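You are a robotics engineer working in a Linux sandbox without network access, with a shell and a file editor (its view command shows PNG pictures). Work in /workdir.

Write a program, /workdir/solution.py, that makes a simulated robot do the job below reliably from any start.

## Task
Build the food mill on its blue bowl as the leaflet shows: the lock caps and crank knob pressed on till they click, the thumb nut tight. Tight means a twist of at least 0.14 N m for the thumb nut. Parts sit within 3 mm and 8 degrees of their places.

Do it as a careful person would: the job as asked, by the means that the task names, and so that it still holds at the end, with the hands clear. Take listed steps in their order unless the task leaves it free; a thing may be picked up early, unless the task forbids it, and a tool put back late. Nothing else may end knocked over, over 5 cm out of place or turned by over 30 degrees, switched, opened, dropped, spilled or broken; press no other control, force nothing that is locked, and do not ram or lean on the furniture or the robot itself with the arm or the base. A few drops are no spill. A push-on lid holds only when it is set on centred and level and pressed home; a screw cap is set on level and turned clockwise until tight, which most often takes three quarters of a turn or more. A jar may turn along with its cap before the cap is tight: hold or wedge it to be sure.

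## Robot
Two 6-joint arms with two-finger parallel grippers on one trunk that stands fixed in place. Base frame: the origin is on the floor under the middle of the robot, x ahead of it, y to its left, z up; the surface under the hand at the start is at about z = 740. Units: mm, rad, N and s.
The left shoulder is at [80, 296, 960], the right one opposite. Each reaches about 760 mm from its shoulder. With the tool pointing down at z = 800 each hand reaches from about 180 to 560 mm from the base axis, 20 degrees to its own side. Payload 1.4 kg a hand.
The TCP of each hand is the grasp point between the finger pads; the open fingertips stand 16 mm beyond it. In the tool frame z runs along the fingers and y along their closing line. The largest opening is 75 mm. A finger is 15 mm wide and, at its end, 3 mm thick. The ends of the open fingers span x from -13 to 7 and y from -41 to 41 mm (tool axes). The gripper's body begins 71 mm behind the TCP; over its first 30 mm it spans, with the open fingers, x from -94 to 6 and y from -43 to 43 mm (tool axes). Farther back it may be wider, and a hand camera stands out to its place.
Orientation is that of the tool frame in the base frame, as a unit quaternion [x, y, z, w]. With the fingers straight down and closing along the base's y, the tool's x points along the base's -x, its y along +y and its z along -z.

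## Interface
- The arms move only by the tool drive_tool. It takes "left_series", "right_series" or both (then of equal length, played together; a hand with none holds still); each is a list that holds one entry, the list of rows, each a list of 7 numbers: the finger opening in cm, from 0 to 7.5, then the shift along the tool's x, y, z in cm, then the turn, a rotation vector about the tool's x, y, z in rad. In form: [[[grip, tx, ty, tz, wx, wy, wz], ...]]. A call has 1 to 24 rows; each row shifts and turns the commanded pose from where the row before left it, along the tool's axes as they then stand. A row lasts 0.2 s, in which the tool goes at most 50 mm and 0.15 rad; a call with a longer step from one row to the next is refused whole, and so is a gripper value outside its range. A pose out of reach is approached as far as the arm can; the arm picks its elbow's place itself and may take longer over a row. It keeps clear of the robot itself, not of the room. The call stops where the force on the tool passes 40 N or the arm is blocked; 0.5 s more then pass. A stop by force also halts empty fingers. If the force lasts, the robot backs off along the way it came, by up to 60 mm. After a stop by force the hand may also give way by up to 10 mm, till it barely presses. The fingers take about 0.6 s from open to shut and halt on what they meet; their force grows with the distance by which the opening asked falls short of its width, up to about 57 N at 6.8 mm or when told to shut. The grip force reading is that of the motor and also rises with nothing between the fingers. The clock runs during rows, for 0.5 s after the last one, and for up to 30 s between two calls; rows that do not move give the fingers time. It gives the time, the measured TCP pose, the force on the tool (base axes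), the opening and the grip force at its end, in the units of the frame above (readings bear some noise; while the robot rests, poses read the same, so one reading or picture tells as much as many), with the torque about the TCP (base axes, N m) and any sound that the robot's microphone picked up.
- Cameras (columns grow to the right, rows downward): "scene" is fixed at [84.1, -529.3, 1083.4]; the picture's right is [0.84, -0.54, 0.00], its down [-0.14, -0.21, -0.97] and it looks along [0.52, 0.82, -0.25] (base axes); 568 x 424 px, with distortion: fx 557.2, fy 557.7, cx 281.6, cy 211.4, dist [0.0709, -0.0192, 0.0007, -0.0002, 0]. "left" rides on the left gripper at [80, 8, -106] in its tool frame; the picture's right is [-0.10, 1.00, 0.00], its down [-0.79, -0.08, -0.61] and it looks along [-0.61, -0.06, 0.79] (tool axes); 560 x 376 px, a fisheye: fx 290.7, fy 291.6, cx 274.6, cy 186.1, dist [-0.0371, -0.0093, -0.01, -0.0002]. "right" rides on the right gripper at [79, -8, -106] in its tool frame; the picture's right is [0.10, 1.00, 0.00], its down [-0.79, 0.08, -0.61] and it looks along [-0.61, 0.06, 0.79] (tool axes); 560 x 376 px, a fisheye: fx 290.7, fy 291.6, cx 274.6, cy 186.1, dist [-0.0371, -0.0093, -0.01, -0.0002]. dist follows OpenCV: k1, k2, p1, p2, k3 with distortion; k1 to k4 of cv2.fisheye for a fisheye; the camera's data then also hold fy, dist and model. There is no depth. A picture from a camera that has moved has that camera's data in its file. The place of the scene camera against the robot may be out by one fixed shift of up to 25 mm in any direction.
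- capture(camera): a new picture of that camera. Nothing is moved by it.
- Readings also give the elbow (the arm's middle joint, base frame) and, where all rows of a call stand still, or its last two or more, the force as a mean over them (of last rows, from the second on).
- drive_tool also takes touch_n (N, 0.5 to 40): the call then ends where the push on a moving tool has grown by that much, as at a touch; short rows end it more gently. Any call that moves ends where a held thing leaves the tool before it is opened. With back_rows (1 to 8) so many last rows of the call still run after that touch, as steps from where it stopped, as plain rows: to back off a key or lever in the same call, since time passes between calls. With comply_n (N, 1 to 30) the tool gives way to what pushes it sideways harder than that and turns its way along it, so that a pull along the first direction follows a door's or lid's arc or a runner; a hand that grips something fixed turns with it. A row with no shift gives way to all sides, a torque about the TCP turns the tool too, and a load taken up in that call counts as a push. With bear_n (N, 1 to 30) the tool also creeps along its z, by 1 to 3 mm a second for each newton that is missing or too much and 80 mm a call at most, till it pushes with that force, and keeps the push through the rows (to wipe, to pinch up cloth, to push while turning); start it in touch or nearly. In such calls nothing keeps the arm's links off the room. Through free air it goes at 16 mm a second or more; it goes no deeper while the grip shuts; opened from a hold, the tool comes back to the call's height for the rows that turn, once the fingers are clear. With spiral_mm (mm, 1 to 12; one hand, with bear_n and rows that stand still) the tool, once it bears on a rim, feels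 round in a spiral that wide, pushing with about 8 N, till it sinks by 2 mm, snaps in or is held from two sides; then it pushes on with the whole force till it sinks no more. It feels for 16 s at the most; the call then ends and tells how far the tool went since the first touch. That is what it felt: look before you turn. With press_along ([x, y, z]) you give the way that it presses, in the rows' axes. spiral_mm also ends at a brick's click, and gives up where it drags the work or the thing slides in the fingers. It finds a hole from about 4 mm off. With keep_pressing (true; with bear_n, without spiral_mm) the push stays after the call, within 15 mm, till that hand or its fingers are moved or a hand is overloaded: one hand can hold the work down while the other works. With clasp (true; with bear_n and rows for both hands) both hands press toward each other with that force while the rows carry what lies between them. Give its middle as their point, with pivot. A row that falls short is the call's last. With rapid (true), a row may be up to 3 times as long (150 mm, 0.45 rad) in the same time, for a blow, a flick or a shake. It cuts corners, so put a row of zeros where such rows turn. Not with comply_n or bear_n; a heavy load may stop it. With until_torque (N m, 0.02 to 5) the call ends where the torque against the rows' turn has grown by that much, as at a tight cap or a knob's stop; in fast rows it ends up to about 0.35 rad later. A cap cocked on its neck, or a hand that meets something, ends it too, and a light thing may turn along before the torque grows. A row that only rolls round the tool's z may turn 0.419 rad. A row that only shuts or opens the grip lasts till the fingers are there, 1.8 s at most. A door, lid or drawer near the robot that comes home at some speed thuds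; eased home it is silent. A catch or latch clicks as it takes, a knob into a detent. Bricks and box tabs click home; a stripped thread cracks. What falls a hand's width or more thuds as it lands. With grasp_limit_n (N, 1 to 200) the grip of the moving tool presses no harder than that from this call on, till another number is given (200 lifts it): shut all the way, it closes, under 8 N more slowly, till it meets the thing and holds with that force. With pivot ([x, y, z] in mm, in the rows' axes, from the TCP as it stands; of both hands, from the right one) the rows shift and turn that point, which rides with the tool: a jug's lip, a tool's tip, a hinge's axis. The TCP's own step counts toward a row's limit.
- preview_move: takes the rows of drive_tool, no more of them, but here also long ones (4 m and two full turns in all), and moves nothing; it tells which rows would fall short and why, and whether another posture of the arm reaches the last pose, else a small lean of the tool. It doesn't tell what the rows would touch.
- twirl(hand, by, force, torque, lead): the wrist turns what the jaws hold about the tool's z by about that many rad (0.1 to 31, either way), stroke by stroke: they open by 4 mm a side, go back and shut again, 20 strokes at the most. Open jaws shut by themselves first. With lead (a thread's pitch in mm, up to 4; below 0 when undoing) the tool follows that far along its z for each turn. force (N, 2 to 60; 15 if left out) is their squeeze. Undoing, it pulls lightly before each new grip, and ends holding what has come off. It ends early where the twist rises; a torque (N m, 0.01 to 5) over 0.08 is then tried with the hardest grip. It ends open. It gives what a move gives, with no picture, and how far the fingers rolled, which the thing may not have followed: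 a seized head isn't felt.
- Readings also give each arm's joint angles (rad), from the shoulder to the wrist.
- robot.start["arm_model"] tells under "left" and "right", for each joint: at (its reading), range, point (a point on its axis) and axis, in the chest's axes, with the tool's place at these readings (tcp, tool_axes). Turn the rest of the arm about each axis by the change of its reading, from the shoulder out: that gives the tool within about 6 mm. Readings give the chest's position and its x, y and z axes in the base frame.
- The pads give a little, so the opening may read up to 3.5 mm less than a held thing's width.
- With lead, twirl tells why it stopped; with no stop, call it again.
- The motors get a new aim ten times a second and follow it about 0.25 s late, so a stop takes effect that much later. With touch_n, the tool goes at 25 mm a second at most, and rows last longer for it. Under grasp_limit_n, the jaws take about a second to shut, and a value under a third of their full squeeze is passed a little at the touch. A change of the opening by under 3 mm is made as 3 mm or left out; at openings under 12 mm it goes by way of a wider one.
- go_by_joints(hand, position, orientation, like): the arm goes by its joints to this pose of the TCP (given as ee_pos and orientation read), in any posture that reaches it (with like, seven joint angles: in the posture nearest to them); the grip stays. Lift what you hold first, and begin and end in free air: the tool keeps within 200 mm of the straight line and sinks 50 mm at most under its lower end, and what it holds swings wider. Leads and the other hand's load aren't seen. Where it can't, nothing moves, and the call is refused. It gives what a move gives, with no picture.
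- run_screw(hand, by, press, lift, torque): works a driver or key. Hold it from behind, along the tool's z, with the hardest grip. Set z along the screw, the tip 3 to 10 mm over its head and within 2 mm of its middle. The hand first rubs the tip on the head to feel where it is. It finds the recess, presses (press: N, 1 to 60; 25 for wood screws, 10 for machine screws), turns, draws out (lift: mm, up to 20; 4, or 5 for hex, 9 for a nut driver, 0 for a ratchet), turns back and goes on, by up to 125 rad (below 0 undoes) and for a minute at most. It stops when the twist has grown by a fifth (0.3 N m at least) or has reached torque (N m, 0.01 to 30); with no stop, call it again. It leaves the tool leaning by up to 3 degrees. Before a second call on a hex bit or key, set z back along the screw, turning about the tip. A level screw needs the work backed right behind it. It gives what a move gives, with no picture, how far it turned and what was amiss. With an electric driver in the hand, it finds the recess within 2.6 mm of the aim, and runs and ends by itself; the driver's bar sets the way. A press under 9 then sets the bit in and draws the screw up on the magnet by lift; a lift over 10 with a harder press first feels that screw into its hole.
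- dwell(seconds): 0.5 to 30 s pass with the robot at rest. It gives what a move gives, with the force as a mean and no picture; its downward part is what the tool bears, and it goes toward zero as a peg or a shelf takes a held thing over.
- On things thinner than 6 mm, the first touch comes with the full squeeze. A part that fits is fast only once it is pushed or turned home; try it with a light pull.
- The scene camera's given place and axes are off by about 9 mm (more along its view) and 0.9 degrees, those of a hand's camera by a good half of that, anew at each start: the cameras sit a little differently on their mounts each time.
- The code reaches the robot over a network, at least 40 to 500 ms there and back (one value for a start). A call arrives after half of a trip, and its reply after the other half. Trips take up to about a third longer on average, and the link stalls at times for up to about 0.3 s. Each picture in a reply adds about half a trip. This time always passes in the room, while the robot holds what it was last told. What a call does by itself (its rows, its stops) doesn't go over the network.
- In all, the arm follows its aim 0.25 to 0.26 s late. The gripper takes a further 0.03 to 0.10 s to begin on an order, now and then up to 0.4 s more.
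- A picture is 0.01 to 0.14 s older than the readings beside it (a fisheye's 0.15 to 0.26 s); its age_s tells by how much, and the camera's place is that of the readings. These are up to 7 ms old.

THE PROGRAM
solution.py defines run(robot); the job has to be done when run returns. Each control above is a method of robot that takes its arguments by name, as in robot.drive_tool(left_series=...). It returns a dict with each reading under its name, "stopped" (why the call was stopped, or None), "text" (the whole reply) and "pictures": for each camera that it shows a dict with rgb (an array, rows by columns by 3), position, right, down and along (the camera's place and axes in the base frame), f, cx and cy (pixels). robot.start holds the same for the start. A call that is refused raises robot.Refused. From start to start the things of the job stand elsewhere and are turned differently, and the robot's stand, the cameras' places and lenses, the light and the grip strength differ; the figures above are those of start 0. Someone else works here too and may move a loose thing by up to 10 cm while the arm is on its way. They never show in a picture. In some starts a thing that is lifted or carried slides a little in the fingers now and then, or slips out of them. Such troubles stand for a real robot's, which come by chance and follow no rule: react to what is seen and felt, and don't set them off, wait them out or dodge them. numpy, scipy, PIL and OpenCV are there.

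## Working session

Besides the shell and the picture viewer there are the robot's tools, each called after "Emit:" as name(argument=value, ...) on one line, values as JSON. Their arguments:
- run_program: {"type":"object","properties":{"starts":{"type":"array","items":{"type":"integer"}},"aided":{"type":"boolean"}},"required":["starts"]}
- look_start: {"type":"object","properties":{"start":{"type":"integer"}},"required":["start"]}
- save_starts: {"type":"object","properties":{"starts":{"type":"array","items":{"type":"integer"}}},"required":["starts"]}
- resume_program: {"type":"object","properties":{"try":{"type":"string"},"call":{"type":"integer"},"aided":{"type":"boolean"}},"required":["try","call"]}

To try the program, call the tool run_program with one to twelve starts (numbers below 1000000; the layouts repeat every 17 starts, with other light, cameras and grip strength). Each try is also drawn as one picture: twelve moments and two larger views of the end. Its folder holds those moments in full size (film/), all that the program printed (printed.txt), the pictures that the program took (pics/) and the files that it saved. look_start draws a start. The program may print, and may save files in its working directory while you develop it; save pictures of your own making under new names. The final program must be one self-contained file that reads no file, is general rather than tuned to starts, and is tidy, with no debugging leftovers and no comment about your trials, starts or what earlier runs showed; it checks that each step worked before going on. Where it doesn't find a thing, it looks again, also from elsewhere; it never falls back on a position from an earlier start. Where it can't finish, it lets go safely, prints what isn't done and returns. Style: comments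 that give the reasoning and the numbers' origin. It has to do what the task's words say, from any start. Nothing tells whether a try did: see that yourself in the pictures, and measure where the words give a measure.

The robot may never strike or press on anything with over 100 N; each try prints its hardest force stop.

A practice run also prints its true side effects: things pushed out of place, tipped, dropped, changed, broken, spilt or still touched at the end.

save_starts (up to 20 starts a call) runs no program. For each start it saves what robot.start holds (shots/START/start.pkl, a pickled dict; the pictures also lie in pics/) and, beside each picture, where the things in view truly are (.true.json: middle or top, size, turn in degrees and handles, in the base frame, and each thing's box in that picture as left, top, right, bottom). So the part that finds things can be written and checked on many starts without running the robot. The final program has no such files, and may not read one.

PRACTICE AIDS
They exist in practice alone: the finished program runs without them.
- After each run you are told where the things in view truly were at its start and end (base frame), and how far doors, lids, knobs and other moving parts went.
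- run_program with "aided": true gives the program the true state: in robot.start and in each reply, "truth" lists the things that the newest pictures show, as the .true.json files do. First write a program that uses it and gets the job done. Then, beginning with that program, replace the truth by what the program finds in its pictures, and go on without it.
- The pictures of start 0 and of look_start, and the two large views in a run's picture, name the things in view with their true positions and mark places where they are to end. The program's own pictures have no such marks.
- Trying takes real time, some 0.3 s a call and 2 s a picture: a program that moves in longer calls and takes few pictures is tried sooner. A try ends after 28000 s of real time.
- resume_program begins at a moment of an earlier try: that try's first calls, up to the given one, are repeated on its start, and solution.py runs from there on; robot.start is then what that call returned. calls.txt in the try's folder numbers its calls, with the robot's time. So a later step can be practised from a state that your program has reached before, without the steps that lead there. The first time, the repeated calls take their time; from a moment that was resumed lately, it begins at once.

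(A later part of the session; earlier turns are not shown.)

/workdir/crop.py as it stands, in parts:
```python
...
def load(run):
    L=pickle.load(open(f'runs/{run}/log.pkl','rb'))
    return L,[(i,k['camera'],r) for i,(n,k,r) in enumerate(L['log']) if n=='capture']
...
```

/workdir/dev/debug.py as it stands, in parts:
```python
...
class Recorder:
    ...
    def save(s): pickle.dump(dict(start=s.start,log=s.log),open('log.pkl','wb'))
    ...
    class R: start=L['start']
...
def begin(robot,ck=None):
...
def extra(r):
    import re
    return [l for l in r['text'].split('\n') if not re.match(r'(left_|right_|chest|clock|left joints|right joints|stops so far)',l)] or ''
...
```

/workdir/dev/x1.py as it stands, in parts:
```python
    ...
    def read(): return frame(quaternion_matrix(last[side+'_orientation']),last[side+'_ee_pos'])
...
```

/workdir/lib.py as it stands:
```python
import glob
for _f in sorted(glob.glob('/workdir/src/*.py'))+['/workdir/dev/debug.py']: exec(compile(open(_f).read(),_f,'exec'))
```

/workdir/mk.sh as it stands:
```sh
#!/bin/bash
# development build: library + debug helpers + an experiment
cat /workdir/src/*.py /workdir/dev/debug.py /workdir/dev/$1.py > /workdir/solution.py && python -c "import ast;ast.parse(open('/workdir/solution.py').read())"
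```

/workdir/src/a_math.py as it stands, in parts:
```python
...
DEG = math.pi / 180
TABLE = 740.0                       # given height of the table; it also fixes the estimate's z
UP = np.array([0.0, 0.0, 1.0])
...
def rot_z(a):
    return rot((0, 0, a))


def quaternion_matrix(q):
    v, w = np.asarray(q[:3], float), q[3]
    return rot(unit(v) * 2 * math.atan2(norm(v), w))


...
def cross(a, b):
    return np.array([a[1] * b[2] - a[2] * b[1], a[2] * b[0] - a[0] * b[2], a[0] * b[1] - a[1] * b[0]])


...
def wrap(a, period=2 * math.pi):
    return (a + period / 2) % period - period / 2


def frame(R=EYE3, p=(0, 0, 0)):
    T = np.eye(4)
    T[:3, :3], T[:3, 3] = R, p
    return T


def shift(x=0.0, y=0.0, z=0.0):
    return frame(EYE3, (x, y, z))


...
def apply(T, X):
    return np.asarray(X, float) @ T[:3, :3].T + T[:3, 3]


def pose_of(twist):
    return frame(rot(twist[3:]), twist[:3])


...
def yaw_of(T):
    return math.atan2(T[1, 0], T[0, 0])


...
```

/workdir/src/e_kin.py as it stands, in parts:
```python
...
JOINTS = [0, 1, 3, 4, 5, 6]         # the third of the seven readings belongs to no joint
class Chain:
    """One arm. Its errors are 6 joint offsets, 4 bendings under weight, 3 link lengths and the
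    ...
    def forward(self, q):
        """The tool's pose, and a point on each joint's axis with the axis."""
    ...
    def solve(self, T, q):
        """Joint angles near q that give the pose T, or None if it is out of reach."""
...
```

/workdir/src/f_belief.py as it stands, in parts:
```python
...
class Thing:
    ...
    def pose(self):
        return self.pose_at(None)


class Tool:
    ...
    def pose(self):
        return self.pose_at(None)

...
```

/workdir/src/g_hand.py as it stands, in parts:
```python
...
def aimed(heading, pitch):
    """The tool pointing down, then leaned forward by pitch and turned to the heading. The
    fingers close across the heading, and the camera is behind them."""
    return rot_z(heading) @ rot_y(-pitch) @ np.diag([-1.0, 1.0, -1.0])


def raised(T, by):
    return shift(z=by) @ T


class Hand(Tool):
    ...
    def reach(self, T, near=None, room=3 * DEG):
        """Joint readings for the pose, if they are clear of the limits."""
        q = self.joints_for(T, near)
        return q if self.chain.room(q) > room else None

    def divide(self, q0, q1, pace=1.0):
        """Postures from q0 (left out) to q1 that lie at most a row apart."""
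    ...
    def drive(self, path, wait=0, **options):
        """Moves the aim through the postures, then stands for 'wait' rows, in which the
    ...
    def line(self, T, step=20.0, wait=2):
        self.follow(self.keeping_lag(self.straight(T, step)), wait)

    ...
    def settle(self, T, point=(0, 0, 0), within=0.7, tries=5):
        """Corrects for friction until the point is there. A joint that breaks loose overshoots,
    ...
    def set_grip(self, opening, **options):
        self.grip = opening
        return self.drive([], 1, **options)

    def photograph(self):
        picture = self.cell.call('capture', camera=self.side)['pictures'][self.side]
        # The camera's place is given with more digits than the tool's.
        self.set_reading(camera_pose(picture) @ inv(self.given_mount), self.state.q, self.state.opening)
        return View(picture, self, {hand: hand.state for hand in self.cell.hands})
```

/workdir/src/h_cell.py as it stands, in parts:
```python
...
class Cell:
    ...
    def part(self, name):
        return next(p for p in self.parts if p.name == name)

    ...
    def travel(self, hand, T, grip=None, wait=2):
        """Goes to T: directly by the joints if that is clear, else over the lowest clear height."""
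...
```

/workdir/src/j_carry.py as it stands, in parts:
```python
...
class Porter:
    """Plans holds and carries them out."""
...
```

```bash
cd /workdir; cut -c1-200 runs/016_start0/printed.txt | head -62
```

```text
   [5] crank est [508.69 266.6  879.62] yaw 141.2 tilt 8.3 foot 870.3 | true ([508.0, 267.0, 879.0], 142.0, 8, [862.0, 897.0])
   [5] nut est [527.55 251.98 896.82] yaw 157.0 tilt 0.2 foot 886.1 | true ([528.0, 252.0, 896.0], 158.0, 0, [885.0, 908.0])
hi 50.0
 stroke 0 79 79 F [-3.5  0.2  1.8] T [-0.06  0.01  0.03] FR [-3.  -2.3  0.4] 569.3 
 stroke 1 129 208 F [-2.9 -1.7 -1.2] T [0.03 0.01 0.04] FR [-0.7  0.4  1.1] 584.4 
 stroke 2 129 337 F [-3.9 -1.6  0.4] T [-0.02 -0.03  0.02] FR [-0.2  0.   0.1] 599.4 
 stroke 3 129 466 F [-4.8 -1.1 -1. ] T [ 0.   -0.01  0.02] FR [ 0.2 -0.4  0.2] 614.3 
     [526.43 250.91] [([528.0, 253.0, 895.0], 51.0, [884.0, 906.0]), ([532.0, 278.0, 879.0], 82.0, [861.0, 896.0])]
 stroke 4 129 595 F [-3.5 -0.7 -1.9] T [-0.07 -0.03  0.04] FR [-0.4  0.6 -0.2] 630.8 
 stroke 5 129 724 F [-3.9  0.2  0. ] T [-0.01  0.    0.05] FR [0.  0.2 0.3] 645.5 
 stroke 6 129 853 F [-3.2  0.  -1.1] T [ 0.01 -0.05  0.02] FR [-0.8  0.1 -0.4] 661.7 
 stroke 7 129 981 F [-4.2 -0.8 -0.4] T [-0.08  0.03  0.08] FR [ 0.4 -0.1  0.1] 678.0 
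     [524.97 251.16] [([525.0, 253.0, 894.0], -105.0, [883.0, 905.0]), ([549.0, 257.0, 880.0], 9.0, [865.0, 896.0])]
 stroke 8 129 1111 F [-4.7 -0.6 -1.8] T [0.02 0.04 0.05] FR [-0.1 -0.1  0.5] 696.3 
 stroke 9 129 1240 F [-3.3 -1.  -1. ] T [0.   0.   0.07] FR [-0.3 -0.7  0.2] 713.9 
 stroke 10 129 1369 F [-0.9  0.2  0.7] T [0.05 0.05 0.07] FR [-0.9 -0.2 -0.1] 730.2 
 stroke 11 129 1498 F [-4.6 -0.9 -2.3] T [ 0.05 -0.02  0.03] FR [-1.1 -0.6  0.5] 746.5 
     [525.58 251.72] [([526.0, 254.0, 893.0], 113.0, [881.0, 904.0]), ([530.0, 231.0, 881.0], -81.0, [868.0, 895.0])]
 stroke 12 129 1627 F [-4.2 -0.2  0. ] T [-0.01 -0.04  0.05] FR [-0.4 -0.2  0.1] 763.4 
 stroke 13 128 1755 F [-4.1 -0.6 -0.6] T [-0.04  0.02  0.05] FR [-0.3 -0.1  0.9] 778.3 
 stroke 14 128 1883 F [-3.3  0.5  0.2] T [-0.02  0.02  0.03] FR [-0.3  0.2 -0.2] 793.4 
 stroke 15 129 2012 F [-4.1  0.  -2.4] T [-0.01 -0.02  0.04] FR [-0.7 -1.3 -0.6] 808.1 
     [526.11 252.25] [([527.0, 254.0, 891.0], -22.0, [880.0, 903.0]), ([530.0, 231.0, 881.0], -81.0, [868.0, 895.0])]
 stroke 16 129 2141 F [-3.7  0.   0.7] T [-0.06  0.03  0.04] FR [ 0.3  0.  -1.2] 825.3 
 stroke 17 129 2270 F [-2.8 -0.8 -2.6] T [0.03 0.   0.07] FR [-0.7  0.1  1.2] 842.6 
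     [526.15 252.27] [([527.0, 254.0, 891.0], 89.0, [879.0, 902.0]), ([530.0, 231.0, 881.0], -82.0, [868.0, 895.0])]
 stroke 18 129 2399 F [-3.3 -0.4 -2.4] T [ 0.   -0.01  0.05] FR [ 0.3 -0.2 -0.9] 860.6 
     [525.89 252.13] [([526.0, 254.0, 890.0], -35.0, [879.0, 902.0]), ([530.0, 230.0, 881.0], -81.0, [868.0, 895.0])]
 stroke 19 129 2528 F [-3.5  0.   0.9] T [0.05 0.05 0.05] FR [-0.7 -1.1  1.3] 880.1 
     [525.16 252.51] [([526.0, 255.0, 890.0], -161.0, [879.0, 901.0]), ([528.0, 231.0, 881.0], -84.0, [867.0, 895.0])]
 stroke 20 129 2657 F [-4.8 -0.5 -2.6] T [ 0.07 -0.02  0.06] FR [-1.3 -0.1  0. ] 899.5 
     [526.   252.96] [([526.0, 255.0, 890.0], 71.0, [879.0, 901.0]), ([529.0, 231.0, 881.0], -84.0, [867.0, 895.0])]
 stroke 21 129 2787 F [-3.8 -1.1 -2.4] T [0.01 0.   0.  ] FR [-0.4 -0.2  0. ] 919.1 
     [526.74 252.77] [([528.0, 255.0, 890.0], -56.0, [879.0, 901.0]), ([531.0, 231.0, 881.0], -84.0, [867.0, 895.0])]
 stroke 22 129 2916 F [-3.  -0.4 -0.8] T [ 0.08 -0.05  0.03] FR [-0.1  1.   0. ] 938.7 
     [526.24 253.88] [([527.0, 256.0, 890.0], 176.0, [879.0, 901.0]), ([529.0, 232.0, 881.0], -85.0, [867.0, 895.0])]
 stroke 23 129 3045 F [-3.  -1.5 -0.8] T [-0.07  0.01  0.07] FR [-0.2 -0.1  0.2] 958.7 
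     [525.84 254.07] [([526.0, 256.0, 890.0], 49.0, [879.0, 902.0]), ([528.0, 232.0, 881.0], -85.0, [867.0, 895.0])]
 stroke 24 129 3173 F [-1.7 -0.8  0.5] T [-0.03  0.08  0.13] FR [-1.5  0.   1.3] 978.1 
     [526.06 253.51] [([527.0, 255.0, 890.0], -74.0, [879.0, 901.0]), ([529.0, 231.0, 881.0], -83.0, [868.0, 895.0])]
 stroke 25 129 3302 F [-4.7 -0.8 -0.9] T [ 0.06 -0.01  0.09] FR [-0.7  0.1  1.3] 996.5 
     [526.51 253.83] [([528.0, 257.0, 890.0], 161.0, [879.0, 901.0]), ([530.0, 233.0, 881.0], -86.0, [868.0, 895.0])]
 stroke 26 128 3431 F [-2.8  0.4  0.3] T [-0.03  0.09  0.14] FR [-0.4 -0.8  0.9] 1015.3 
     [526.93 254.35] [([528.0, 254.0, 890.0], 37.0, [879.0, 902.0]), ([529.0, 231.0, 881.0], -87.0, [867.0, 895.0])]
 stroke 27 128 3559 F [-3.6  0.2 -3. ] T [-0.04  0.01  0.1 ] FR [-2.2 -0.7  1.5] 1033.2 
     [526.66 254.3 ] [([526.0, 255.0, 890.0], -86.0, [879.0, 901.0]), ([530.0, 232.0, 881.0], -81.0, [868.0, 895.0])]
 stroke 28 129 3688 F [-4.4  0.  -1.6] T [-0.02 -0.07  0.06] FR [-0.7 -0.6  0.1] 1052.6 
     [527.1 254.7] [([528.0, 257.0, 890.0], 146.0, [879.0, 901.0]), ([531.0, 233.0, 881.0], -82.0, [868.0, 895.0])]
 stroke 29 129 3817 F [-2.2  0.5  1.8] T [-0.02  0.05  0.08] FR [ 0.1 -0.2  0.1] 1072.9 
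     [526.55 254.99] [([526.0, 256.0, 890.0], 20.0, [879.0, 901.0]), ([529.0, 233.0, 881.0], -84.0, [867.0, 895.0])]
 stroke 30 128 3945 F [-3.2 -0.9 -0.3] T [0.02 0.06 0.1 ] FR [-0.7 -0.4  0.9] 1092.2 
     [526.91 254.92] [([527.0, 256.0, 890.0], -106.0, [879.0, 901.0]), ([529.0, 233.0, 881.0], -85.0, [867.0, 895.0])]
 stroke 31 129 4074 F [-3.7 -1.1 -1.1] T [ 0.03 -0.06  0.06] FR [ 0.3 -0.6 -0.3] 1110.8 
     [527.78 255.38] [([529.0, 257.0, 890.0], 126.0, [879.0, 901.0]), ([531.0, 234.0, 881.0], -86.0, [867.0, 895.0])]
 stroke 32 129 4203 F [-0.9  1.2  4.4] T [0.   0.12 0.1 ] FR [-0.1  0.5  0.1] 1130.4 
     [528.63 257.55] [([529.0, 259.0, 890.0], 0.0, [879.0, 901.0]), ([530.0, 236.0, 881.0], -89.0, [867.0, 895.0])]
 stroke 33 129 4332 F [-4.4 -1.2 -4.8] T [ 0.05 -0.01  0.03] FR [-0.6  0.6 -0.6] 1148.7 
     [528.36 257.59] [([529.0, 259.0, 890.0], -127.0, [879.0, 901.0]), ([530.0, 236.0, 881.0], -88.0, [867.0, 895.0])]
 stroke 34 129 4461 F [0.9 0.6 3.8] T [-0.03  0.01  0.06] FR [0.  1.1 0.1] 1168.3 
     [529.59 257.64] [([531.0, 259.0, 890.0], 107.0, [879.0, 901.0]), ([532.0, 235.0, 881.0], -87.0, [867.0, 895.0])]
 stroke 35 129 4590 F [-3.6 -0.3 -2.5] T [ 0.01 -0.01  0.03] FR [-0.7 -0.4  0.4] 1186.4 
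     [531.09 258.32] [([532.0, 260.0, 890.0], -21.0, [879.0, 901.0]), ([532.0, 237.0, 881.0], -90.0, [868.0, 895.0])]
```

View /workdir/runs/016_start0/film.png

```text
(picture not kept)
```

```bash
cd /workdir; python - <<'E'
import pickle
L=pickle.load(open('runs/016_start0/log.pkl','rb'))['log']
w=lambda a:(a+180)%360-180
for i,(n,k,r) in enumerate(L):
    if 'truth' in r and n=='capture':
        t={t['name']:t for t in r['truth']}
        g=lambda n:(t[n]['yaw'] if n in t else float('nan'))
        print(i,'nut',g('thumb nut'),'rotor',g('mill rotor'),'crank',g('mill crank'),'nut-rotor',w(g('thumb nut')-g('mill rotor')),'crank-rotor',w(g('mill crank')-g('mill rotor')),'hop',g('mill hopper'),[t[n]['foot_top_z'] for n in ('thumb nut','mill crank','mill rotor') if n in t])
print(L[-1][2]['truth'])
E
```

```text
1 nut 158.0 rotor -38.0 crank 142.0 nut-rotor -164.0 crank-rotor -180.0 hop -173.0 [[885.0, 908.0], [862.0, 897.0], [790.0, 890.0]]
4 nut 158.0 rotor -38.0 crank 142.0 nut-rotor -164.0 crank-rotor -180.0 hop -173.0 [[885.0, 908.0], [862.0, 897.0], [790.0, 890.0]]
27 nut 51.0 rotor -98.0 crank 82.0 nut-rotor 149.0 crank-rotor -180.0 hop -173.0 [[884.0, 906.0], [861.0, 896.0], [790.0, 889.0]]
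55 nut -105.0 rotor -174.0 crank 9.0 nut-rotor 69.0 crank-rotor -177.0 hop -174.0 [[883.0, 905.0], [865.0, 896.0], [790.0, 889.0]]
86 nut 113.0 rotor 79.0 crank -81.0 nut-rotor 34.0 crank-rotor -160.0 hop -173.0 [[881.0, 904.0], [868.0, 895.0], [790.0, 889.0]]
112 nut -22.0 rotor 79.0 crank -81.0 nut-rotor -101.0 crank-rotor -160.0 hop -173.0 [[880.0, 903.0], [868.0, 895.0], [790.0, 889.0]]
128 nut 89.0 rotor 78.0 crank -82.0 nut-rotor 11.0 crank-rotor -160.0 hop -173.0 [[879.0, 902.0], [868.0, 895.0], [790.0, 889.0]]
137 nut -35.0 rotor 79.0 crank -81.0 nut-rotor -114.0 crank-rotor -160.0 hop -173.0 [[879.0, 902.0], [868.0, 895.0], [790.0, 889.0]]
146 nut -161.0 rotor -16.0 crank -84.0 nut-rotor -145.0 crank-rotor -68.0 hop -173.0 [[879.0, 901.0], [867.0, 895.0], [790.0, 889.0]]
155 nut 71.0 rotor -141.0 crank -84.0 nut-rotor -148.0 crank-rotor 57.0 hop -172.0 [[879.0, 901.0], [867.0, 895.0], [790.0, 889.0]]
164 nut -56.0 rotor 92.0 crank -84.0 nut-rotor -148.0 crank-rotor -176.0 hop -173.0 [[879.0, 901.0], [867.0, 895.0], [790.0, 889.0]]
173 nut 176.0 rotor -37.0 crank -85.0 nut-rotor -147.0 crank-rotor -48.0 hop -173.0 [[879.0, 901.0], [867.0, 895.0], [790.0, 889.0]]
181 nut 49.0 rotor -160.0 crank -85.0 nut-rotor -151.0 crank-rotor 75.0 hop -173.0 [[879.0, 902.0], [867.0, 895.0], [790.0, 889.0]]
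189 nut -74.0 rotor 77.0 crank -83.0 nut-rotor -151.0 crank-rotor -160.0 hop -173.0 [[879.0, 901.0], [868.0, 895.0], [790.0, 889.0]]
197 nut 161.0 rotor -48.0 crank -86.0 nut-rotor -151.0 crank-rotor -38.0 hop -173.0 [[879.0, 901.0], [868.0, 895.0], [790.0, 889.0]]
205 nut 37.0 rotor -172.0 crank -87.0 nut-rotor -151.0 crank-rotor 85.0 hop -173.0 [[879.0, 902.0], [867.0, 895.0], [789.0, 891.0]]
213 nut -86.0 rotor 65.0 crank -81.0 nut-rotor -151.0 crank-rotor -146.0 hop -173.0 [[879.0, 901.0], [868.0, 895.0], [790.0, 889.0]]
221 nut 146.0 rotor -62.0 crank -82.0 nut-rotor -152.0 crank-rotor -20.0 hop -173.0 [[879.0, 901.0], [868.0, 895.0], [790.0, 889.0]]
229 nut 20.0 rotor 171.0 crank -84.0 nut-rotor -151.0 crank-rotor 105.0 hop -175.0 [[879.0, 901.0], [867.0, 895.0], [790.0, 889.0]]
237 nut -106.0 rotor 45.0 crank -85.0 nut-rotor -151.0 crank-rotor -130.0 hop -175.0 [[879.0, 901.0], [867.0, 895.0], [790.0, 889.0]]
245 nut 126.0 rotor -82.0 crank -86.0 nut-rotor -152.0 crank-rotor -4.0 hop -175.0 [[879.0, 901.0], [867.0, 895.0], [790.0, 889.0]]
253 nut 0.0 rotor 151.0 crank -89.0 nut-rotor -151.0 crank-rotor 120.0 hop -179.0 [[879.0, 901.0], [867.0, 895.0], [790.0, 889.0]]
262 nut -127.0 rotor 24.0 crank -88.0 nut-rotor -151.0 crank-rotor -112.0 hop 159.0 [[879.0, 901.0], [867.0, 895.0], [790.0, 889.0]]
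270 nut 107.0 rotor -102.0 crank -87.0 nut-rotor -151.0 crank-rotor 15.0 hop 158.0 [[879.0, 901.0], [867.0, 895.0], [790.0, 889.0]]
278 nut -21.0 rotor 131.0 crank -90.0 nut-rotor -152.0 crank-rotor 139.0 hop 158.0 [[879.0, 901.0], [868.0, 895.0], [790.0, 889.0]]
287 nut -145.0 rotor 6.0 crank -92.0 nut-rotor -151.0 crank-rotor -98.0 hop 157.0 [[879.0, 902.0], [867.0, 895.0], [789.0, 891.0]]
295 nut 91.0 rotor -118.0 crank -88.0 nut-rotor -151.0 crank-rotor 30.0 hop 157.0 [[879.0, 901.0], [868.0, 895.0], [790.0, 889.0]]
302 nut -36.0 rotor 116.0 crank -86.0 nut-rotor -152.0 crank-rotor 158.0 hop 157.0 [[879.0, 901.0], [868.0, 895.0], [790.0, 889.0]]
310 nut -162.0 rotor -10.0 crank -89.0 nut-rotor -152.0 crank-rotor -79.0 hop 157.0 [[879.0, 902.0], [868.0, 895.0], [790.0, 889.0]]
315 nut -162.0 rotor -11.0 crank -89.0 nut-rotor -151.0 crank-rotor -78.0 hop 157.0 [[879.0, 901.0], [868.0, 895.0], [790.0, 889.0]]
316 nut -162.0 rotor -11.0 crank -89.0 nut-rotor -151.0 crank-rotor -78.0 hop 157.0 [[879.0, 901.0], [868.0, 895.0], [790.0, 889.0]]
[{'name': 'mill bowl', 'centre': [531.0, 259.0, 771.0], 'size': [126.0, 126.0, 62.0], 'yaw': -102.0, 'tilt': 0, 'foot_top_z': [740.0, 802.0]}, {'name': 'mill hopper', 'centre': [531.0, 260.0, 830.0], 'size': [170.0, 128.0, 93.0], 'yaw': 157.0, 'tilt': 0, 'foot_top_z': [784.0, 877.0]}, {'name': 'sieve disc', 'centre': [530.0, 261.0, 801.0], 'size': [76.0, 76.0, 29.0], 'yaw': -117.0, 'tilt': 0, 'foot_top_z': [787.0, 816.0]}, {'name': 'mill rotor', 'centre': [530.0, 261.0, 840.0], 'size': [71.0, 70.0, 99.0], 'yaw': -11.0, 'tilt': 0, 'foot_top_z': [790.0, 889.0]}, {'name': 'rotor spring', 'centre': [530.0, 261.0, 834.0], 'size': [16.0, 15.0, 20.0], 'yaw': 95.0, 'tilt': 0, 'foot_top_z': [824.0, 844.0]}, {'name': 'spring collar', 'centre':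 [530.0, 261.0, 849.0], 'size': [22.0, 22.0, 10.0], 'yaw': 77.0, 'tilt': 0, 'foot_top_z': [844.0, 854.0]}, {'name': 'mill bridge', 'centre': [530.0, 260.0, 860.0], 'size': [168.0, 22.0, 10.0], 'yaw': -23.0, 'tilt': 0, 'foot_top_z': [855.0, 865.0]}, {'name': 'mill crank', 'centre': [530.0, 237.0, 881.0], 'size': [67.0, 23.0, 26.0], 'yaw': -89.0, 'tilt': 0, 'foot_top_z': [868.0, 895.0]}, {'name': 'lock cap', 'centre': [464.0, 289.0, 873.0], 'size': [17.0, 17.0, 17.0], 'yaw': 112.0, 'tilt': 0, 'foot_top_z': [865.0, 882.0]}, {'name': 'lock cap', 'centre': [598.0, 231.0, 873.0], 'size': [17.0, 17.0, 17.0], 'yaw': 52.0, 'tilt': 0, 'foot_top_z': [865.0, 882.0]}, {'name': 'thumb nut', 'centre': [530.0, 261.0, 890.0], 'size': [27.0, 27.0, 22.0], 'yaw': -162.0, 'tilt': 0, 'foot_top_z': [879.0, 901.0]}, {'name': 'crank knob', 'centre': [300.0, 105.0, 751.0], 'size': [22.0, 22.0, 32.0], 'yaw': -149.0, 'tilt': 88, 'foot_top_z': [739.0, 762.0]}, {'name': 'leaflet', 'centre': [774.0, 249.0, 873.0], 'size': [420.0, 193.0, 265.0], 'yaw': -91.0, 'tilt': 0, 'foot_top_z': [740.0, 1005.0]}, {'name': 'annatto tin', 'centre': [409.0, -166.0, 764.0], 'size': [43.0, 43.0, 48.0], 'yaw': -91.0, 'tilt': 0, 'foot_top_z': [740.0, 788.0]}]
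```

```bash
cd /workdir; cat > dev/x8.py <<'E'
def about(point,a): return shift(*point)@frame(rot_z(a))@shift(*-point)
def arc(hand,F,a0,a1,step=6*DEG):
    n=math.ceil(abs(a1-a0)/step); q=hand.state.q; path=[]
    for i in range(1,n+1):
        q=hand.reach(F(a0+(a1-a0)*i/n),q,1*DEG); assert q is not None,i
        path.append(q)
    return path
def yaws(cell,hand):
    hand.photograph(); t={t['name']:t for t in cell.robot.newest}; g=lambda n:(t[n]['yaw'] if n in t else float('nan'))
    print('     nut',g('thumb nut'),'nut-rotor',wrap(g('thumb nut')-g('mill rotor'),360),'disc',g('sieve disc'),'hop',g('mill hopper'),t['thumb nut']['centre'],t['thumb nut']['tilt'])
def run(robot):
    cell=begin(robot,'/workdir/runs/016_start0/ck_nut_tight.pkl'); P=Porter(cell); L,R=cell.hands; B=cell.belief
    try:
        bowl,hop,disc,rotor,spring,collar,bridge,crank,nut,knob=[cell.part(n) for n in('bowl','hopper','disc','rotor','spring','collar','bridge','crank','nut','knob')]
        R.line(R.pose@shift(z=-120)); R.set_grip(75); yaws(cell,R)
        c=rotor.pose[:3,3].copy(); T0=L.pose; a=0
        for f in (8,15,22,30):
            down=(L.pose[:3,:3].T@-UP).tolist()
            r=L.drive([],6,bear_n=f,press_along=down); print('bear',f,'F',L.force,'T',L.torque,L.pose[:3,3],extra(r)); yaws(cell,R)
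            Ts=L.pose; F=lambda b: about(c,b)@Ts
            r=L.drive(arc(L,F,0,-28*DEG,3*DEG),0,bear_n=f,press_along=down,until_torque=.2); print(' turn',wrap(yaw_of(Ts)-yaw_of(L.pose))/DEG,'F',L.force,'T',L.torque,L.pose[:3,3],extra(r)); yaws(cell,R)
    finally: cell.robot.save()
E
./mk.sh x8
```

```text
(no output)
```

Emit:
resume_program(try="016_start0", call=811, aided=true)

```text
start 0: the program ran to its end; ended at 1305 s after 19 calls; force stops 0; side effects: mill nut is still touched; mill bridge is still touched; picture: runs/017_start0/film.png
truly, at the start (base frame, mm): mill bowl middle [525.0, 252.0, 771.0], turned -91.0 degrees; mill hopper middle [553.0, 457.0, 786.0], turned -79.0 degrees; sieve disc middle [614.0, -77.0, 754.0], turned -123.0 degrees; mill rotor middle [570.0, 109.0, 790.0], turned -51.0 degrees; rotor spring middle [348.0, 419.0, 750.0], turned 7.0 degrees; spring collar middle [342.0, 238.0, 745.0], turned -31.0 degrees; mill bridge middle [449.0, -15.0, 745.0], turned 49.0 degrees; mill crank middle [382.0, 536.0, 753.0], turned 162.0 degrees; lock cap middle [413.0, 94.0, 748.0], turned 126.0 degrees; lock cap middle [384.0, 294.0, 748.0], turned 119.0 degrees; thumb nut middle [409.0, 190.0, 751.0], turned 179.0 degrees; crank knob middle [300.0, 105.0, 751.0], turned -149.0 degrees; red tin lid middle [324.0, -165.0, 746.0], turned -91.0 degrees; annatto tin middle [409.0, -166.0, 764.0], turned -91.0 degrees; orange tin lid middle [322.0, -245.0, 746.0], turned -91.0 degrees; thyme tin middle [407.0, -246.0, 764.0], turned -91.0 degrees
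truly, at the end (base frame, mm): mill bowl middle [584.0, 264.0, 796.0], turned 170.0 degrees; mill hopper middle [581.0, 221.0, 837.0], turned 59.0 degrees; sieve disc middle [583.0, 241.0, 816.0], turned 158.0 degrees; mill rotor middle [581.0, 213.0, 843.0], turned -140.0 degrees; rotor spring middle [582.0, 217.0, 838.0], turned -18.0 degrees; spring collar middle [581.0, 206.0, 849.0], turned -32.0 degrees; mill bridge middle [580.0, 200.0, 857.0], turned -121.0 degrees; mill crank middle [555.0, 181.0, 867.0], turned -175.0 degrees; lock cap middle [607.0, 237.0, 916.0], turned 15.0 degrees; lock cap middle [551.0, 144.0, 818.0], turned -30.0 degrees; thumb nut middle [578.0, 177.0, 878.0], turned 74.0 degrees; crank knob middle [300.0, 105.0, 751.0], turned -149.0 degrees; leaflet middle [774.0, 249.0, 873.0], turned -91.0 degrees; annatto tin middle [409.0, -166.0, 764.0], turned -91.0 degrees; spice deck middle [548.0, -233.0, 755.0], turned -76.0 degrees
     nut -162.0 nut-rotor -151.0 disc -117.0 hop 157.0 [530.0, 261.0, 890.0] 0
bear 8 F [-0.27 -1.3   7.24] T [-0.04  0.08 -0.03] [522.84 255.97 901.43] 
     nut -162.0 nut-rotor -151.0 disc -117.0 hop 157.0 [530.0, 261.0, 890.0] 0
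 turn 26.082652669620405 F [-3.4 -1.4  9. ] T [0.07 0.   0.17] [523.65 261.12 901.01] 
     nut 172.0 nut-rotor -151.0 disc -120.0 hop 155.0 [533.0, 262.0, 890.0] 1
bear 15 F [-5.86 -0.45 14.15] T [0.03 0.09 0.04] [525.   261.01 899.63] 
     nut 171.0 nut-rotor -151.0 disc -120.0 hop 154.0 [535.0, 263.0, 891.0] 1
 turn 27.132053006619618 F [-4.9  3.7 14.9] T [-0.07  0.15  0.13] [535.24 270.77 899.59] 
     nut 145.0 nut-rotor -151.0 disc -145.0 hop 129.0 [547.0, 272.0, 892.0] 3
bear 22 F [-5.66  3.3  17.3 ] T [0.12 0.11 0.09] [551.36 266.07 899.71] 
     nut 144.0 nut-rotor -151.0 disc -147.0 hop 127.0 [563.0, 267.0, 895.0] 8
 turn 34.17421454123978 F [ 0.2  1.3 18.1] T [ 0.19 -0.13  0.18] [575.62 246.93 895.87] 
     nut 113.0 nut-rotor -149.0 disc -175.0 hop 97.0 [588.0, 243.0, 896.0] 21
bear 30 F [ 0.93  0.   20.72] T [ 0.16 -0.12  0.1 ] [579.78 237.87 884.77] 
     nut 109.0 nut-rotor -149.0 disc -177.0 hop 93.0 [593.0, 230.0, 894.0] 26
 turn 50.55916602866837 F [-1.2 -0.8  8.6] T [ 0.48 -0.01  0.05] [573.26 186.8  875.98] ['stopped in row 10 (left hand): the torque grew by the amount asked; the commanded pose is now the measured one']
     nut 74.0 nut-rotor -146.0 disc 158.0 hop 59.0 [578.0, 177.0, 878.0] 46
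```

```bash
cd /workdir; cat > t18.py <<'E'
exec(open('lib.py').read())
for run,side in (('011_start0','left'),('011_start0','right'),('008_start0','left'),('006_start8','left'),('006_start11','left'),('006_start11','right')):
    try: D=pickle.load(open(f'runs/{run}/log.pkl','rb'))
    except Exception as e: print(run,e); continue
    st=D['start']; K=Chain(st['arm_model'][side],np.array(st['chest position']))
    pose=lambda r: frame(quaternion_matrix(r[side+'_orientation']),r[side+'_ee_pos'])
    C=pose(st); X=[];Y=[]
    for n,k,r in D['log']:
        if n!='drive_tool' or side+'_series' not in k: continue
        rows=k[side+'_series'][0]
        for row in rows: C=C@pose_of(np.array(row[1:])*(10,10,10,1,1,1))
        if r['stopped'] or 'out of reach' in r['text']: break
        q=K.solve(pose(r),np.array(r[side+'_joint angles'])[JOINTS]); a=K.solve(C,q)
        if a is None: continue
        T,p,ax=K.forward(q); F=np.array(r.get(side+'_mean force',r[side+'_wrist_force'])); M=np.array(r[side+'_torque'])
        tau=np.array([ax[i]@(np.cross((T[:3,3]-p[i])/1000,F)+M) for i in range(6)])
        X.append(a-q);Y.append(-tau)
    X=np.array(X);Y=np.array(Y); print(run,side,len(X))
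    if len(X)<5: continue
    for i in range(6):
        c=np.polyfit(X[:,i],Y[:,i],1); print('  joint',i,'K %.1f off %.2f res %.3f  tau pct'%(c[0],c[1],np.std(Y[:,i]-np.polyval(c,X[:,i]))),np.percentile(Y[:,i],[5,25,50,75,95]),'lag deg',np.percentile(X[:,i]/DEG,[5,25,50,75,95]))
E
python t18.py
```

```text
011_start0 left 44
  joint 0 K 14.1 off -0.01 res 0.111  tau pct [-0.24 -0.07  0.02  0.07  0.15] lag deg [-0.13 -0.02  0.03  0.08  0.19]
  joint 1 K 72.7 off -0.18 res 0.899  tau pct [-0.71 -0.27 -0.04  0.22  1.38] lag deg [-0.25  0.05  0.28  0.35  0.93]
  joint 2 K 22.1 off -0.03 res 0.699  tau pct [-1.03 -0.55 -0.16  0.22  0.93] lag deg [-0.55 -0.35 -0.18 -0.05  0.3 ]
  joint 3 K 6.2 off -0.11 res 0.286  tau pct [-0.66 -0.38 -0.1   0.02  0.26] lag deg [-0.93 -0.65 -0.44  0.02  0.42]
  joint 4 K 4.3 off -0.01 res 0.070  tau pct [-0.14 -0.06  0.01  0.05  0.11] lag deg [-1.25 -0.26  0.23  0.36  0.48]
  joint 5 K 4.1 off 0.00 res 0.038  tau pct [-0.05 -0.02 -0.01  0.03  0.11] lag deg [-0.53 -0.25  0.13  0.29  0.5 ]
011_start0 right 22
  joint 0 K 30.8 off -0.08 res 0.113  tau pct [-0.23 -0.14 -0.07  0.04  0.16] lag deg [-0.13 -0.02  0.05  0.13  0.17]
  joint 1 K 50.4 off 0.08 res 0.580  tau pct [-0.47 -0.33  0.17  0.49  1.57] lag deg [-0.35 -0.19  0.25  0.37  0.5 ]
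  joint 2 K 57.8 off 0.14 res 0.505  tau pct [-0.9  -0.49  0.15  0.44  0.82] lag deg [-0.67 -0.29 -0.1   0.05  0.31]
  joint 3 K -6.6 off -0.10 res 0.427  tau pct [-0.84 -0.24 -0.03  0.14  0.5 ] lag deg [-0.96 -0.59 -0.36  0.26  0.96]
  joint 4 K 0.7 off 0.02 res 0.059  tau pct [-0.04 -0.02  0.01  0.06  0.13] lag deg [-0.54 -0.3   0.2   0.3   0.45]
  joint 5 K 2.6 off -0.00 res 0.018  tau pct [-0.05 -0.03 -0.02  0.01  0.05] lag deg [-0.85 -0.51 -0.25  0.4   0.57]
008_start0 [Errno 2] No such file or directory: 'runs/008_start0/log.pkl'
006_start8 left 15
  joint 0 K 101.3 off -0.15 res 0.846  tau pct [-1.59 -0.25 -0.1   0.01  0.09] lag deg [-0.74 -0.32 -0.05  0.04  0.32]
  joint 1 K -25.5 off 0.00 res 0.580  tau pct [-0.62 -0.26 -0.08  0.16  0.79] lag deg [-0.48 -0.31 -0.23  0.23  0.45]
  joint 2 K 66.2 off -0.14 res 0.688  tau pct [-1.28 -0.7   0.15  0.69  1.23] lag deg [-0.44 -0.04  0.24  0.41  0.71]
  joint 3 K -8.2 off -0.07 res 0.522  tau pct [-0.91 -0.47 -0.05  0.39  0.8 ] lag deg [-2.54 -0.98  0.23  0.94  1.18]
  joint 4 K 0.0 off 0.06 res 0.079  tau pct [-0.05 -0.01  0.06  0.12  0.16] lag deg [-1.27 -0.84  0.58  1.    1.31]
  joint 5 K 6.6 off 0.00 res 0.234  tau pct [-0.5  -0.05  0.01  0.06  0.12] lag deg [-3.67 -1.88 -0.7   1.27  2.11]
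006_start11 left 50
  joint 0 K 8.1 off 0.07 res 0.221  tau pct [-0.31 -0.06  0.05  0.14  0.36] lag deg [-0.49 -0.32 -0.16 -0.03  0.14]
  joint 1 K -22.7 off -0.15 res 0.322  tau pct [-0.81 -0.49 -0.13  0.11  0.39] lag deg [-0.65 -0.24  0.    0.35  0.93]
  joint 2 K 30.4 off -0.07 res 0.769  tau pct [-1.36 -0.91 -0.21  0.62  1.02] lag deg [-1.57 -0.39 -0.08  0.21  0.58]
  joint 3 K -16.4 off -0.09 res 0.537  tau pct [-1.05 -0.77  0.    0.42  0.74] lag deg [-1.21 -0.68  0.13  1.04  1.71]
  joint 4 K 1.0 off -0.02 res 0.095  tau pct [-0.19 -0.08 -0.01  0.05  0.11] lag deg [-1.18 -0.85  0.23  0.89  1.22]
  joint 5 K 1.0 off 0.02 res 0.088  tau pct [-0.13 -0.05  0.02  0.1   0.16] lag deg [-2.5  -1.73 -0.31  1.23  2.2 ]
006_start11 right 51
  joint 0 K 7.7 off 0.08 res 0.284  tau pct [-0.43 -0.11  0.04  0.26  0.5 ] lag deg [-0.33 -0.21 -0.08 -0.02  0.16]
  joint 1 K -17.6 off -0.07 res 0.311  tau pct [-0.73 -0.27 -0.03  0.12  0.38] lag deg [-0.58 -0.19  0.1   0.34  0.72]
  joint 2 K 30.6 off -0.04 res 0.637  tau pct [-1.15 -0.73  0.26  0.6   0.86] lag deg [-1.16 -0.4  -0.03  0.41  0.91]
  joint 3 K -14.8 off -0.08 res 0.465  tau pct [-0.98 -0.61  0.09  0.42  0.67] lag deg [-2.13 -0.99 -0.01  0.97  1.84]
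  joint 4 K -1.7 off -0.04 res 0.110  tau pct [-0.21 -0.11 -0.07  0.04  0.15] lag deg [-1.43 -1.02  0.43  0.84  1.24]
  joint 5 K 1.2 off 0.02 res 0.075  tau pct [-0.13 -0.04  0.03  0.08  0.13] lag deg [-2.12 -1.79  0.35  1.58  2.11]
```

```bash
cd /workdir; cat > dev/x9.py <<'E'
def run(robot):
    cell=begin(robot,'/workdir/runs/013_start0/ck_crank.pkl'); P=Porter(cell); L,R=cell.hands; B=cell.belief; data=[]
    try:
        for pitch,aside in ((20,0),(35,50),(35,-50)):
            T=frame(aimed(aside*DEG,pitch*DEG),(400,390,TABLE+3))@shift(z=-16)
            cell.travel(L,raised(T,30),0); L.line(raised(T,2),8); L.settle(raised(T,2))
            a0=L.chain.pose(L.aim)
            for d in [(0,0,-5),(0,0,-8),(0,0,-11),(0,0,-14),(0,0,-17),(4,0,-17),(-4,0,-17),(0,6,-17),(0,-6,-17),(0,0,-14),(0,0,-11),(0,0,-8),(0,0,0)]:
                q=L.chain.solve(shift(*d)@a0,L.aim); r=L.drive(L.divide(L.aim,q,.1),4)
                if r['stopped']: print(r['text']); break
                data.append((L.aim,L.state.q,L.force,L.torque)); print(d,L.pose[:3,3],L.force,L.torque,(L.aim-L.state.q)/DEG)
            L.line(raised(T,30))
    finally: cell.robot.save(); pickle.dump(data,open('data.pkl','wb'))
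E
./mk.sh x9
```

```text
(no output)
```

Emit:
resume_program(try="013_start0", call=452)

```text
start 0: the program ran to its end; ended at 570 s after 37 calls; force stops 3, the hardest at 44 N; side effects: none; picture: runs/018_start0/film.png
truly, at the start (base frame, mm): mill bowl middle [525.0, 252.0, 771.0], turned -91.0 degrees; mill hopper middle [553.0, 457.0, 786.0], turned -79.0 degrees; sieve disc middle [614.0, -77.0, 754.0], turned -123.0 degrees; mill rotor middle [570.0, 109.0, 790.0], turned -51.0 degrees; rotor spring middle [348.0, 419.0, 750.0], turned 7.0 degrees; spring collar middle [342.0, 238.0, 745.0], turned -31.0 degrees; mill bridge middle [449.0, -15.0, 745.0], turned 49.0 degrees; mill crank middle [382.0, 536.0, 753.0], turned 162.0 degrees; lock cap middle [413.0, 94.0, 748.0], turned 126.0 degrees; lock cap middle [384.0, 294.0, 748.0], turned 119.0 degrees; thumb nut middle [409.0, 190.0, 751.0], turned 179.0 degrees; crank knob middle [300.0, 105.0, 751.0], turned -149.0 degrees; red tin lid middle [324.0, -165.0, 746.0], turned -91.0 degrees; annatto tin middle [409.0, -166.0, 764.0], turned -91.0 degrees; orange tin lid middle [322.0, -245.0, 746.0], turned -91.0 degrees; thyme tin middle [407.0, -246.0, 764.0], turned -91.0 degrees
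truly, at the end (base frame, mm): mill bowl middle [526.0, 253.0, 771.0], turned -92.0 degrees; mill hopper middle [526.0, 253.0, 830.0], turned -173.0 degrees; sieve disc middle [528.0, 253.0, 801.0], turned -55.0 degrees; mill rotor middle [528.0, 253.0, 840.0], turned -38.0 degrees; rotor spring middle [528.0, 253.0, 834.0], turned -15.0 degrees; spring collar middle [528.0, 253.0, 849.0], turned -38.0 degrees; mill bridge middle [527.0, 253.0, 860.0], turned 7.0 degrees; mill crank middle [509.0, 269.0, 879.0], turned 142.0 degrees; lock cap middle [454.0, 244.0, 873.0], turned 142.0 degrees; lock cap middle [599.0, 262.0, 873.0], turned 82.0 degrees; thumb nut middle [409.0, 190.0, 751.0], turned 179.0 degrees; crank knob middle [300.0, 105.0, 751.0], turned -149.0 degrees; green tin lid middle [321.0, -324.0, 746.0], turned -91.0 degrees; chili tin middle [406.0, -326.0, 764.0], turned -91.0 degrees; orange tin lid middle [322.0, -245.0, 746.0], turned -91.0 degrees; thyme tin middle [407.0, -246.0, 764.0], turned -91.0 degrees
0.26 -1.06 -0.49  0.36]
clock: 546.7
left_ee_pos: [391.5, 385.0, 754.3]
left_orientation: [-0.389, 0.868, 0.129, 0.281]
left_wrist_force: [-7.4, -4.9, 20.8]
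left_mean force: [-11.81, -9.42, 35.11]
left_torque: [-0.06, 0.05, 0.02]
left_opening: 0.0
left_grip_force: 0.1
left_joint angles: [-0.129, 0.442, 0.0, 2.419, -0.218, 1.972, 0.613]
left_elbow: [191.9, 317.1, 1199.0]
right_ee_pos: [335.2, -310.6, 930.1]
right_orientation: [-0.032, 0.995, 0.003, 0.097]
right_wrist_force: [-0.3, -0.6, -0.6]
right_mean force: [0.13, 0.54, 0.15]
right_torque: [-0.04, 0.0, 0.01]
right_opening: 74.5
right_grip_force: 0.1
right_joint angles: [-0.035, 0.017, 0.0, 1.991, 0.939, 1.552, -0.098]
right_elbow: [84.1, -300.9, 1223.9]
left joints allow a turn about the tool's z of: [2.793, -1.396]
chest position: [-0.3, -0.3, 959.8]
chest axes: [[1.0, 0.0, 0.0004], [0.0, 1.0, 0.0004], [-0.0004, -0.0004, 1.0]]
stops so far: 5, the hardest at 47 N
stopped in row 3 (left hand): the force on the tool passed its limit at 44 N (the readings are from after the stop); the commanded pose is now the measured one
(0, 0, -5) [391.46 394.86 757.05] [-9.08  1.27 19.9 ] [ 0.09  0.08 -0.05] [ 0.38 -0.07  0.44 -2.42  1.18 -1.  ]
(0, 0, -8) [391.29 394.84 756.23] [-11.69   3.32  28.75] [ 0.05  0.09 -0.05] [ 0.55  0.19  0.66 -3.1   1.52 -1.11]
(0, 0, -11) [390.31 394.43 754.13] [-11.6    4.5   31.44] [ 0.07  0.1  -0.06] [ 0.68  0.31  0.72 -3.65  1.75 -0.99]
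clock: 568.6
left_ee_pos: [393.6, 397.0, 758.2]
left_orientation: [0.401, 0.854, -0.147, 0.296]
left_wrist_force: [-4.9, 2.5, 15.5]
left_mean force: [-12.45, 6.11, 34.5]
left_torque: [0.09, 0.01, 0.03]
left_opening: 0.0
left_grip_force: 0.0
left_joint angles: [-0.48, 0.553, 0.0, 2.149, 0.29, 0.911, -1.306]
left_elbow: [201.0, 372.9, 1184.9]
right_ee_pos: [335.2, -310.6, 930.0]
right_orientation: [-0.032, 0.995, 0.003, 0.097]
right_wrist_force: [0.2, 0.5, 0.1]
right_mean force: [0.59, 0.1, -0.12]
right_torque: [-0.05, -0.01, -0.01]
right_opening: 74.5
right_grip_force: 0.1
right_joint angles: [-0.035, 0.017, 0.0, 1.991, 0.939, 1.552, -0.098]
right_elbow: [84.1, -300.9, 1223.9]
left joints allow a turn about the tool's z of: [0.698, -3.491]
chest position: [-0.1, -0.3, 960.1]
chest axes: [[1.0, -0.0001, 0.0003], [0.0001, 1.0, 0.0001], [-0.0003, -0.0001, 1.0]]
stops so far: 6, the hardest at 47 N
stopped in row 4 (left hand): the force on the tool passed its limit at 41 N (the readings are from after the stop); the commanded pose is now the measured one
```

```bash
cd /workdir; grep '^(' runs/018_start0/printed.txt; cat > t19.py <<'E'
exec(open('lib.py').read())
D=pickle.load(open('runs/018_start0/data.pkl','rb')); st=pickle.load(open('shots/0/start.pkl','rb')); K=Chain(st['arm_model']['left'],np.array(st['chest position']))
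X=[];Y=[]
for a,q,F,M in D:
    T,p,ax=K.forward(q); Y.append([-ax[i]@(np.cross((T[:3,3]-p[i])/1000,F)+M) for i in range(6)]); X.append(a-q); print(np.array(Y[-1]),X[-1]/DEG,np.array(Y[-1])/X[-1])
print(p,ax)
E
python t19.py
```

```text
(0, 0, -5) [393.73 389.69 757.86] [-3.37 -0.25 11.16] [-0.01  0.1  -0.02] [ 0.07 -0.11 -0.19 -0.48 -0.41 -0.73]
(0, 0, -8) [393.65 389.79 756.87] [-6.4  -0.5  21.68] [-0.03  0.12  0.03] [ 0.06  0.15  0.11 -1.26 -0.48 -0.72]
(0, 0, -11) [392.87 389.59 755.58] [-6.99 -0.68 30.32] [0.02 0.15 0.  ] [ 0.1   0.51  0.13 -1.8  -0.4  -0.68]
(0, 0, -14) [391.33 388.92 752.83] [-7.42 -0.54 32.04] [0.01 0.14 0.01] [ 0.03  0.51  0.34 -2.6  -0.48 -0.7 ]
(0, 0, -5) [393.08 384.22 756.57] [-8.38 -6.   22.38] [-0.05  0.07  0.  ] [-0.21  0.44 -0.23 -0.59 -0.11  0.4 ]
(0, 0, -8) [392.14 383.93 754.61] [-11.43  -8.71  31.63] [-0.05  0.1   0.07] [-0.41  0.71 -0.26 -1.06 -0.49  0.36]
(0, 0, -5) [391.46 394.86 757.05] [-9.08  1.27 19.9 ] [ 0.09  0.08 -0.05] [ 0.38 -0.07  0.44 -2.42  1.18 -1.  ]
(0, 0, -8) [391.29 394.84 756.23] [-11.69   3.32  28.75] [ 0.05  0.09 -0.05] [ 0.55  0.19  0.66 -3.1   1.52 -1.11]
(0, 0, -11) [390.31 394.43 754.13] [-11.6    4.5   31.44] [ 0.07  0.1  -0.06] [ 0.68  0.31  0.72 -3.65  1.75 -0.99]
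[ 0.21  2.88  0.72 -0.43 -0.04 -0.01] [ 0.07 -0.11 -0.19 -0.48 -0.41 -0.73] [  162.31 -1462.76  -215.28    51.14     5.35     0.79]
[ 0.45  5.68  1.5  -0.75 -0.06 -0.09] [ 0.06  0.15  0.11 -1.26 -0.48 -0.72] [ 435.7  2106.41  805.17   34.05    7.61    6.86]
[ 0.42  8.33  2.89 -0.58 -0.03 -0.06] [ 0.1   0.51  0.13 -1.8  -0.4  -0.68] [ 234.85  941.44 1324.57   18.48    4.98    4.9 ]
[ 0.51  8.75  2.94 -0.68 -0.06 -0.07] [ 0.03  0.51  0.34 -2.6  -0.48 -0.7 ] [957.2  974.16 501.97  14.88   7.21   5.71]
[-1.28  5.22  0.53 -0.31 -0.12  0.11] [-0.21  0.44 -0.23 -0.59 -0.11  0.4 ] [ 352.57  678.85 -129.1    29.42   66.49   15.72]
[-1.84  7.4   0.82 -0.37 -0.2   0.1 ] [-0.41  0.71 -0.26 -1.06 -0.49  0.36] [ 254.73  593.95 -178.16   19.99   23.75   15.47]
[ 1.25  4.86  0.43 -1.26  0.43 -0.24] [ 0.38 -0.07  0.44 -2.42  1.18 -1.  ] [  191.59 -4161.57    56.91    29.98    20.76    13.82]
[ 2.19  7.39  1.41 -1.41  0.59 -0.3 ] [ 0.55  0.19  0.66 -3.1   1.52 -1.11] [ 227.74 2254.06  123.54   26.01   22.39   15.55]
[ 2.56  8.33  2.08 -1.24  0.6  -0.26] [ 0.68  0.31  0.72 -3.65  1.75 -0.99] [ 217.17 1539.87  166.37   19.46   19.65   15.21]
[[  59.9   300.    919.1 ]
 [  77.69  309.11  960.  ]
 [ 202.21  373.49 1183.69]
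 [ 341.9   445.7   986.44]
 [ 386.27  468.58  918.98]
 [ 365.1   433.52  885.51]] [[ 0.    0.   -1.  ]
 [-0.46  0.89  0.  ]
 [-0.46  0.89 -0.  ]
 [-0.46  0.89 -0.  ]
 [ 0.88  0.45  0.15]
 [-0.38  0.49  0.79]]
```

```bash
cd /workdir; python - <<'E'
s=open('dev/x8.py').read().split('def run')[0]
s+='''
STIFF=np.array([220,450,300,25,20,15.])
def lead(hand,q,F,point):
    T,p,ax=hand.chain.forward(q); c=apply(T,point)
    return np.array([ax[i]@cross((c-p[i])/1000,F) for i in range(6)])/STIFF
def run(robot):
    cell=begin(robot,'/workdir/runs/016_start0/ck_nut_tight.pkl'); P=Porter(cell); L,R=cell.hands; B=cell.belief
    try:
        bowl,hop,disc,rotor,spring,collar,bridge,crank,nut,knob=[cell.part(n) for n in('bowl','hopper','disc','rotor','spring','collar','bridge','crank','nut','knob')]
        R.line(R.pose@shift(z=-120)); R.set_grip(75); yaws(cell,R)
        c=rotor.pose[:3,3].copy(); T0=L.pose; a=0; ask=0; pt=(0,0,10)
        for f in (0,8,15,22,30):
            F=lambda b: about(c,b)@T0
            for k in range(5):
                if f==0 or L.force[2]>f-2: break
                ask+=min(12,1.2*(f-L.force[2])); q=L.reach(F(a),L.state.q); r=L.drive([q+lead(L,q,-ask*UP,pt)],3)
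                print('  ask',ask,'F',L.force,'T',L.torque,L.pose[:3,3],extra(r))
            Ts=L.pose
            r=L.drive([q+lead(L,q,-ask*UP,pt) for q in arc(L,F,a,a-24*DEG,3*DEG)],0,until_torque=.3); a-=24*DEG
            print(' turn',f,wrap(yaw_of(Ts)-yaw_of(L.pose))/DEG,'F',L.force,'T',L.torque,L.pose[:3,3],extra(r)); yaws(cell,R)
            if r['stopped']: break
    finally: cell.robot.save()
'''
open('dev/x10.py','w').write(s)
E
./mk.sh x10
```

```text
(no output)
```

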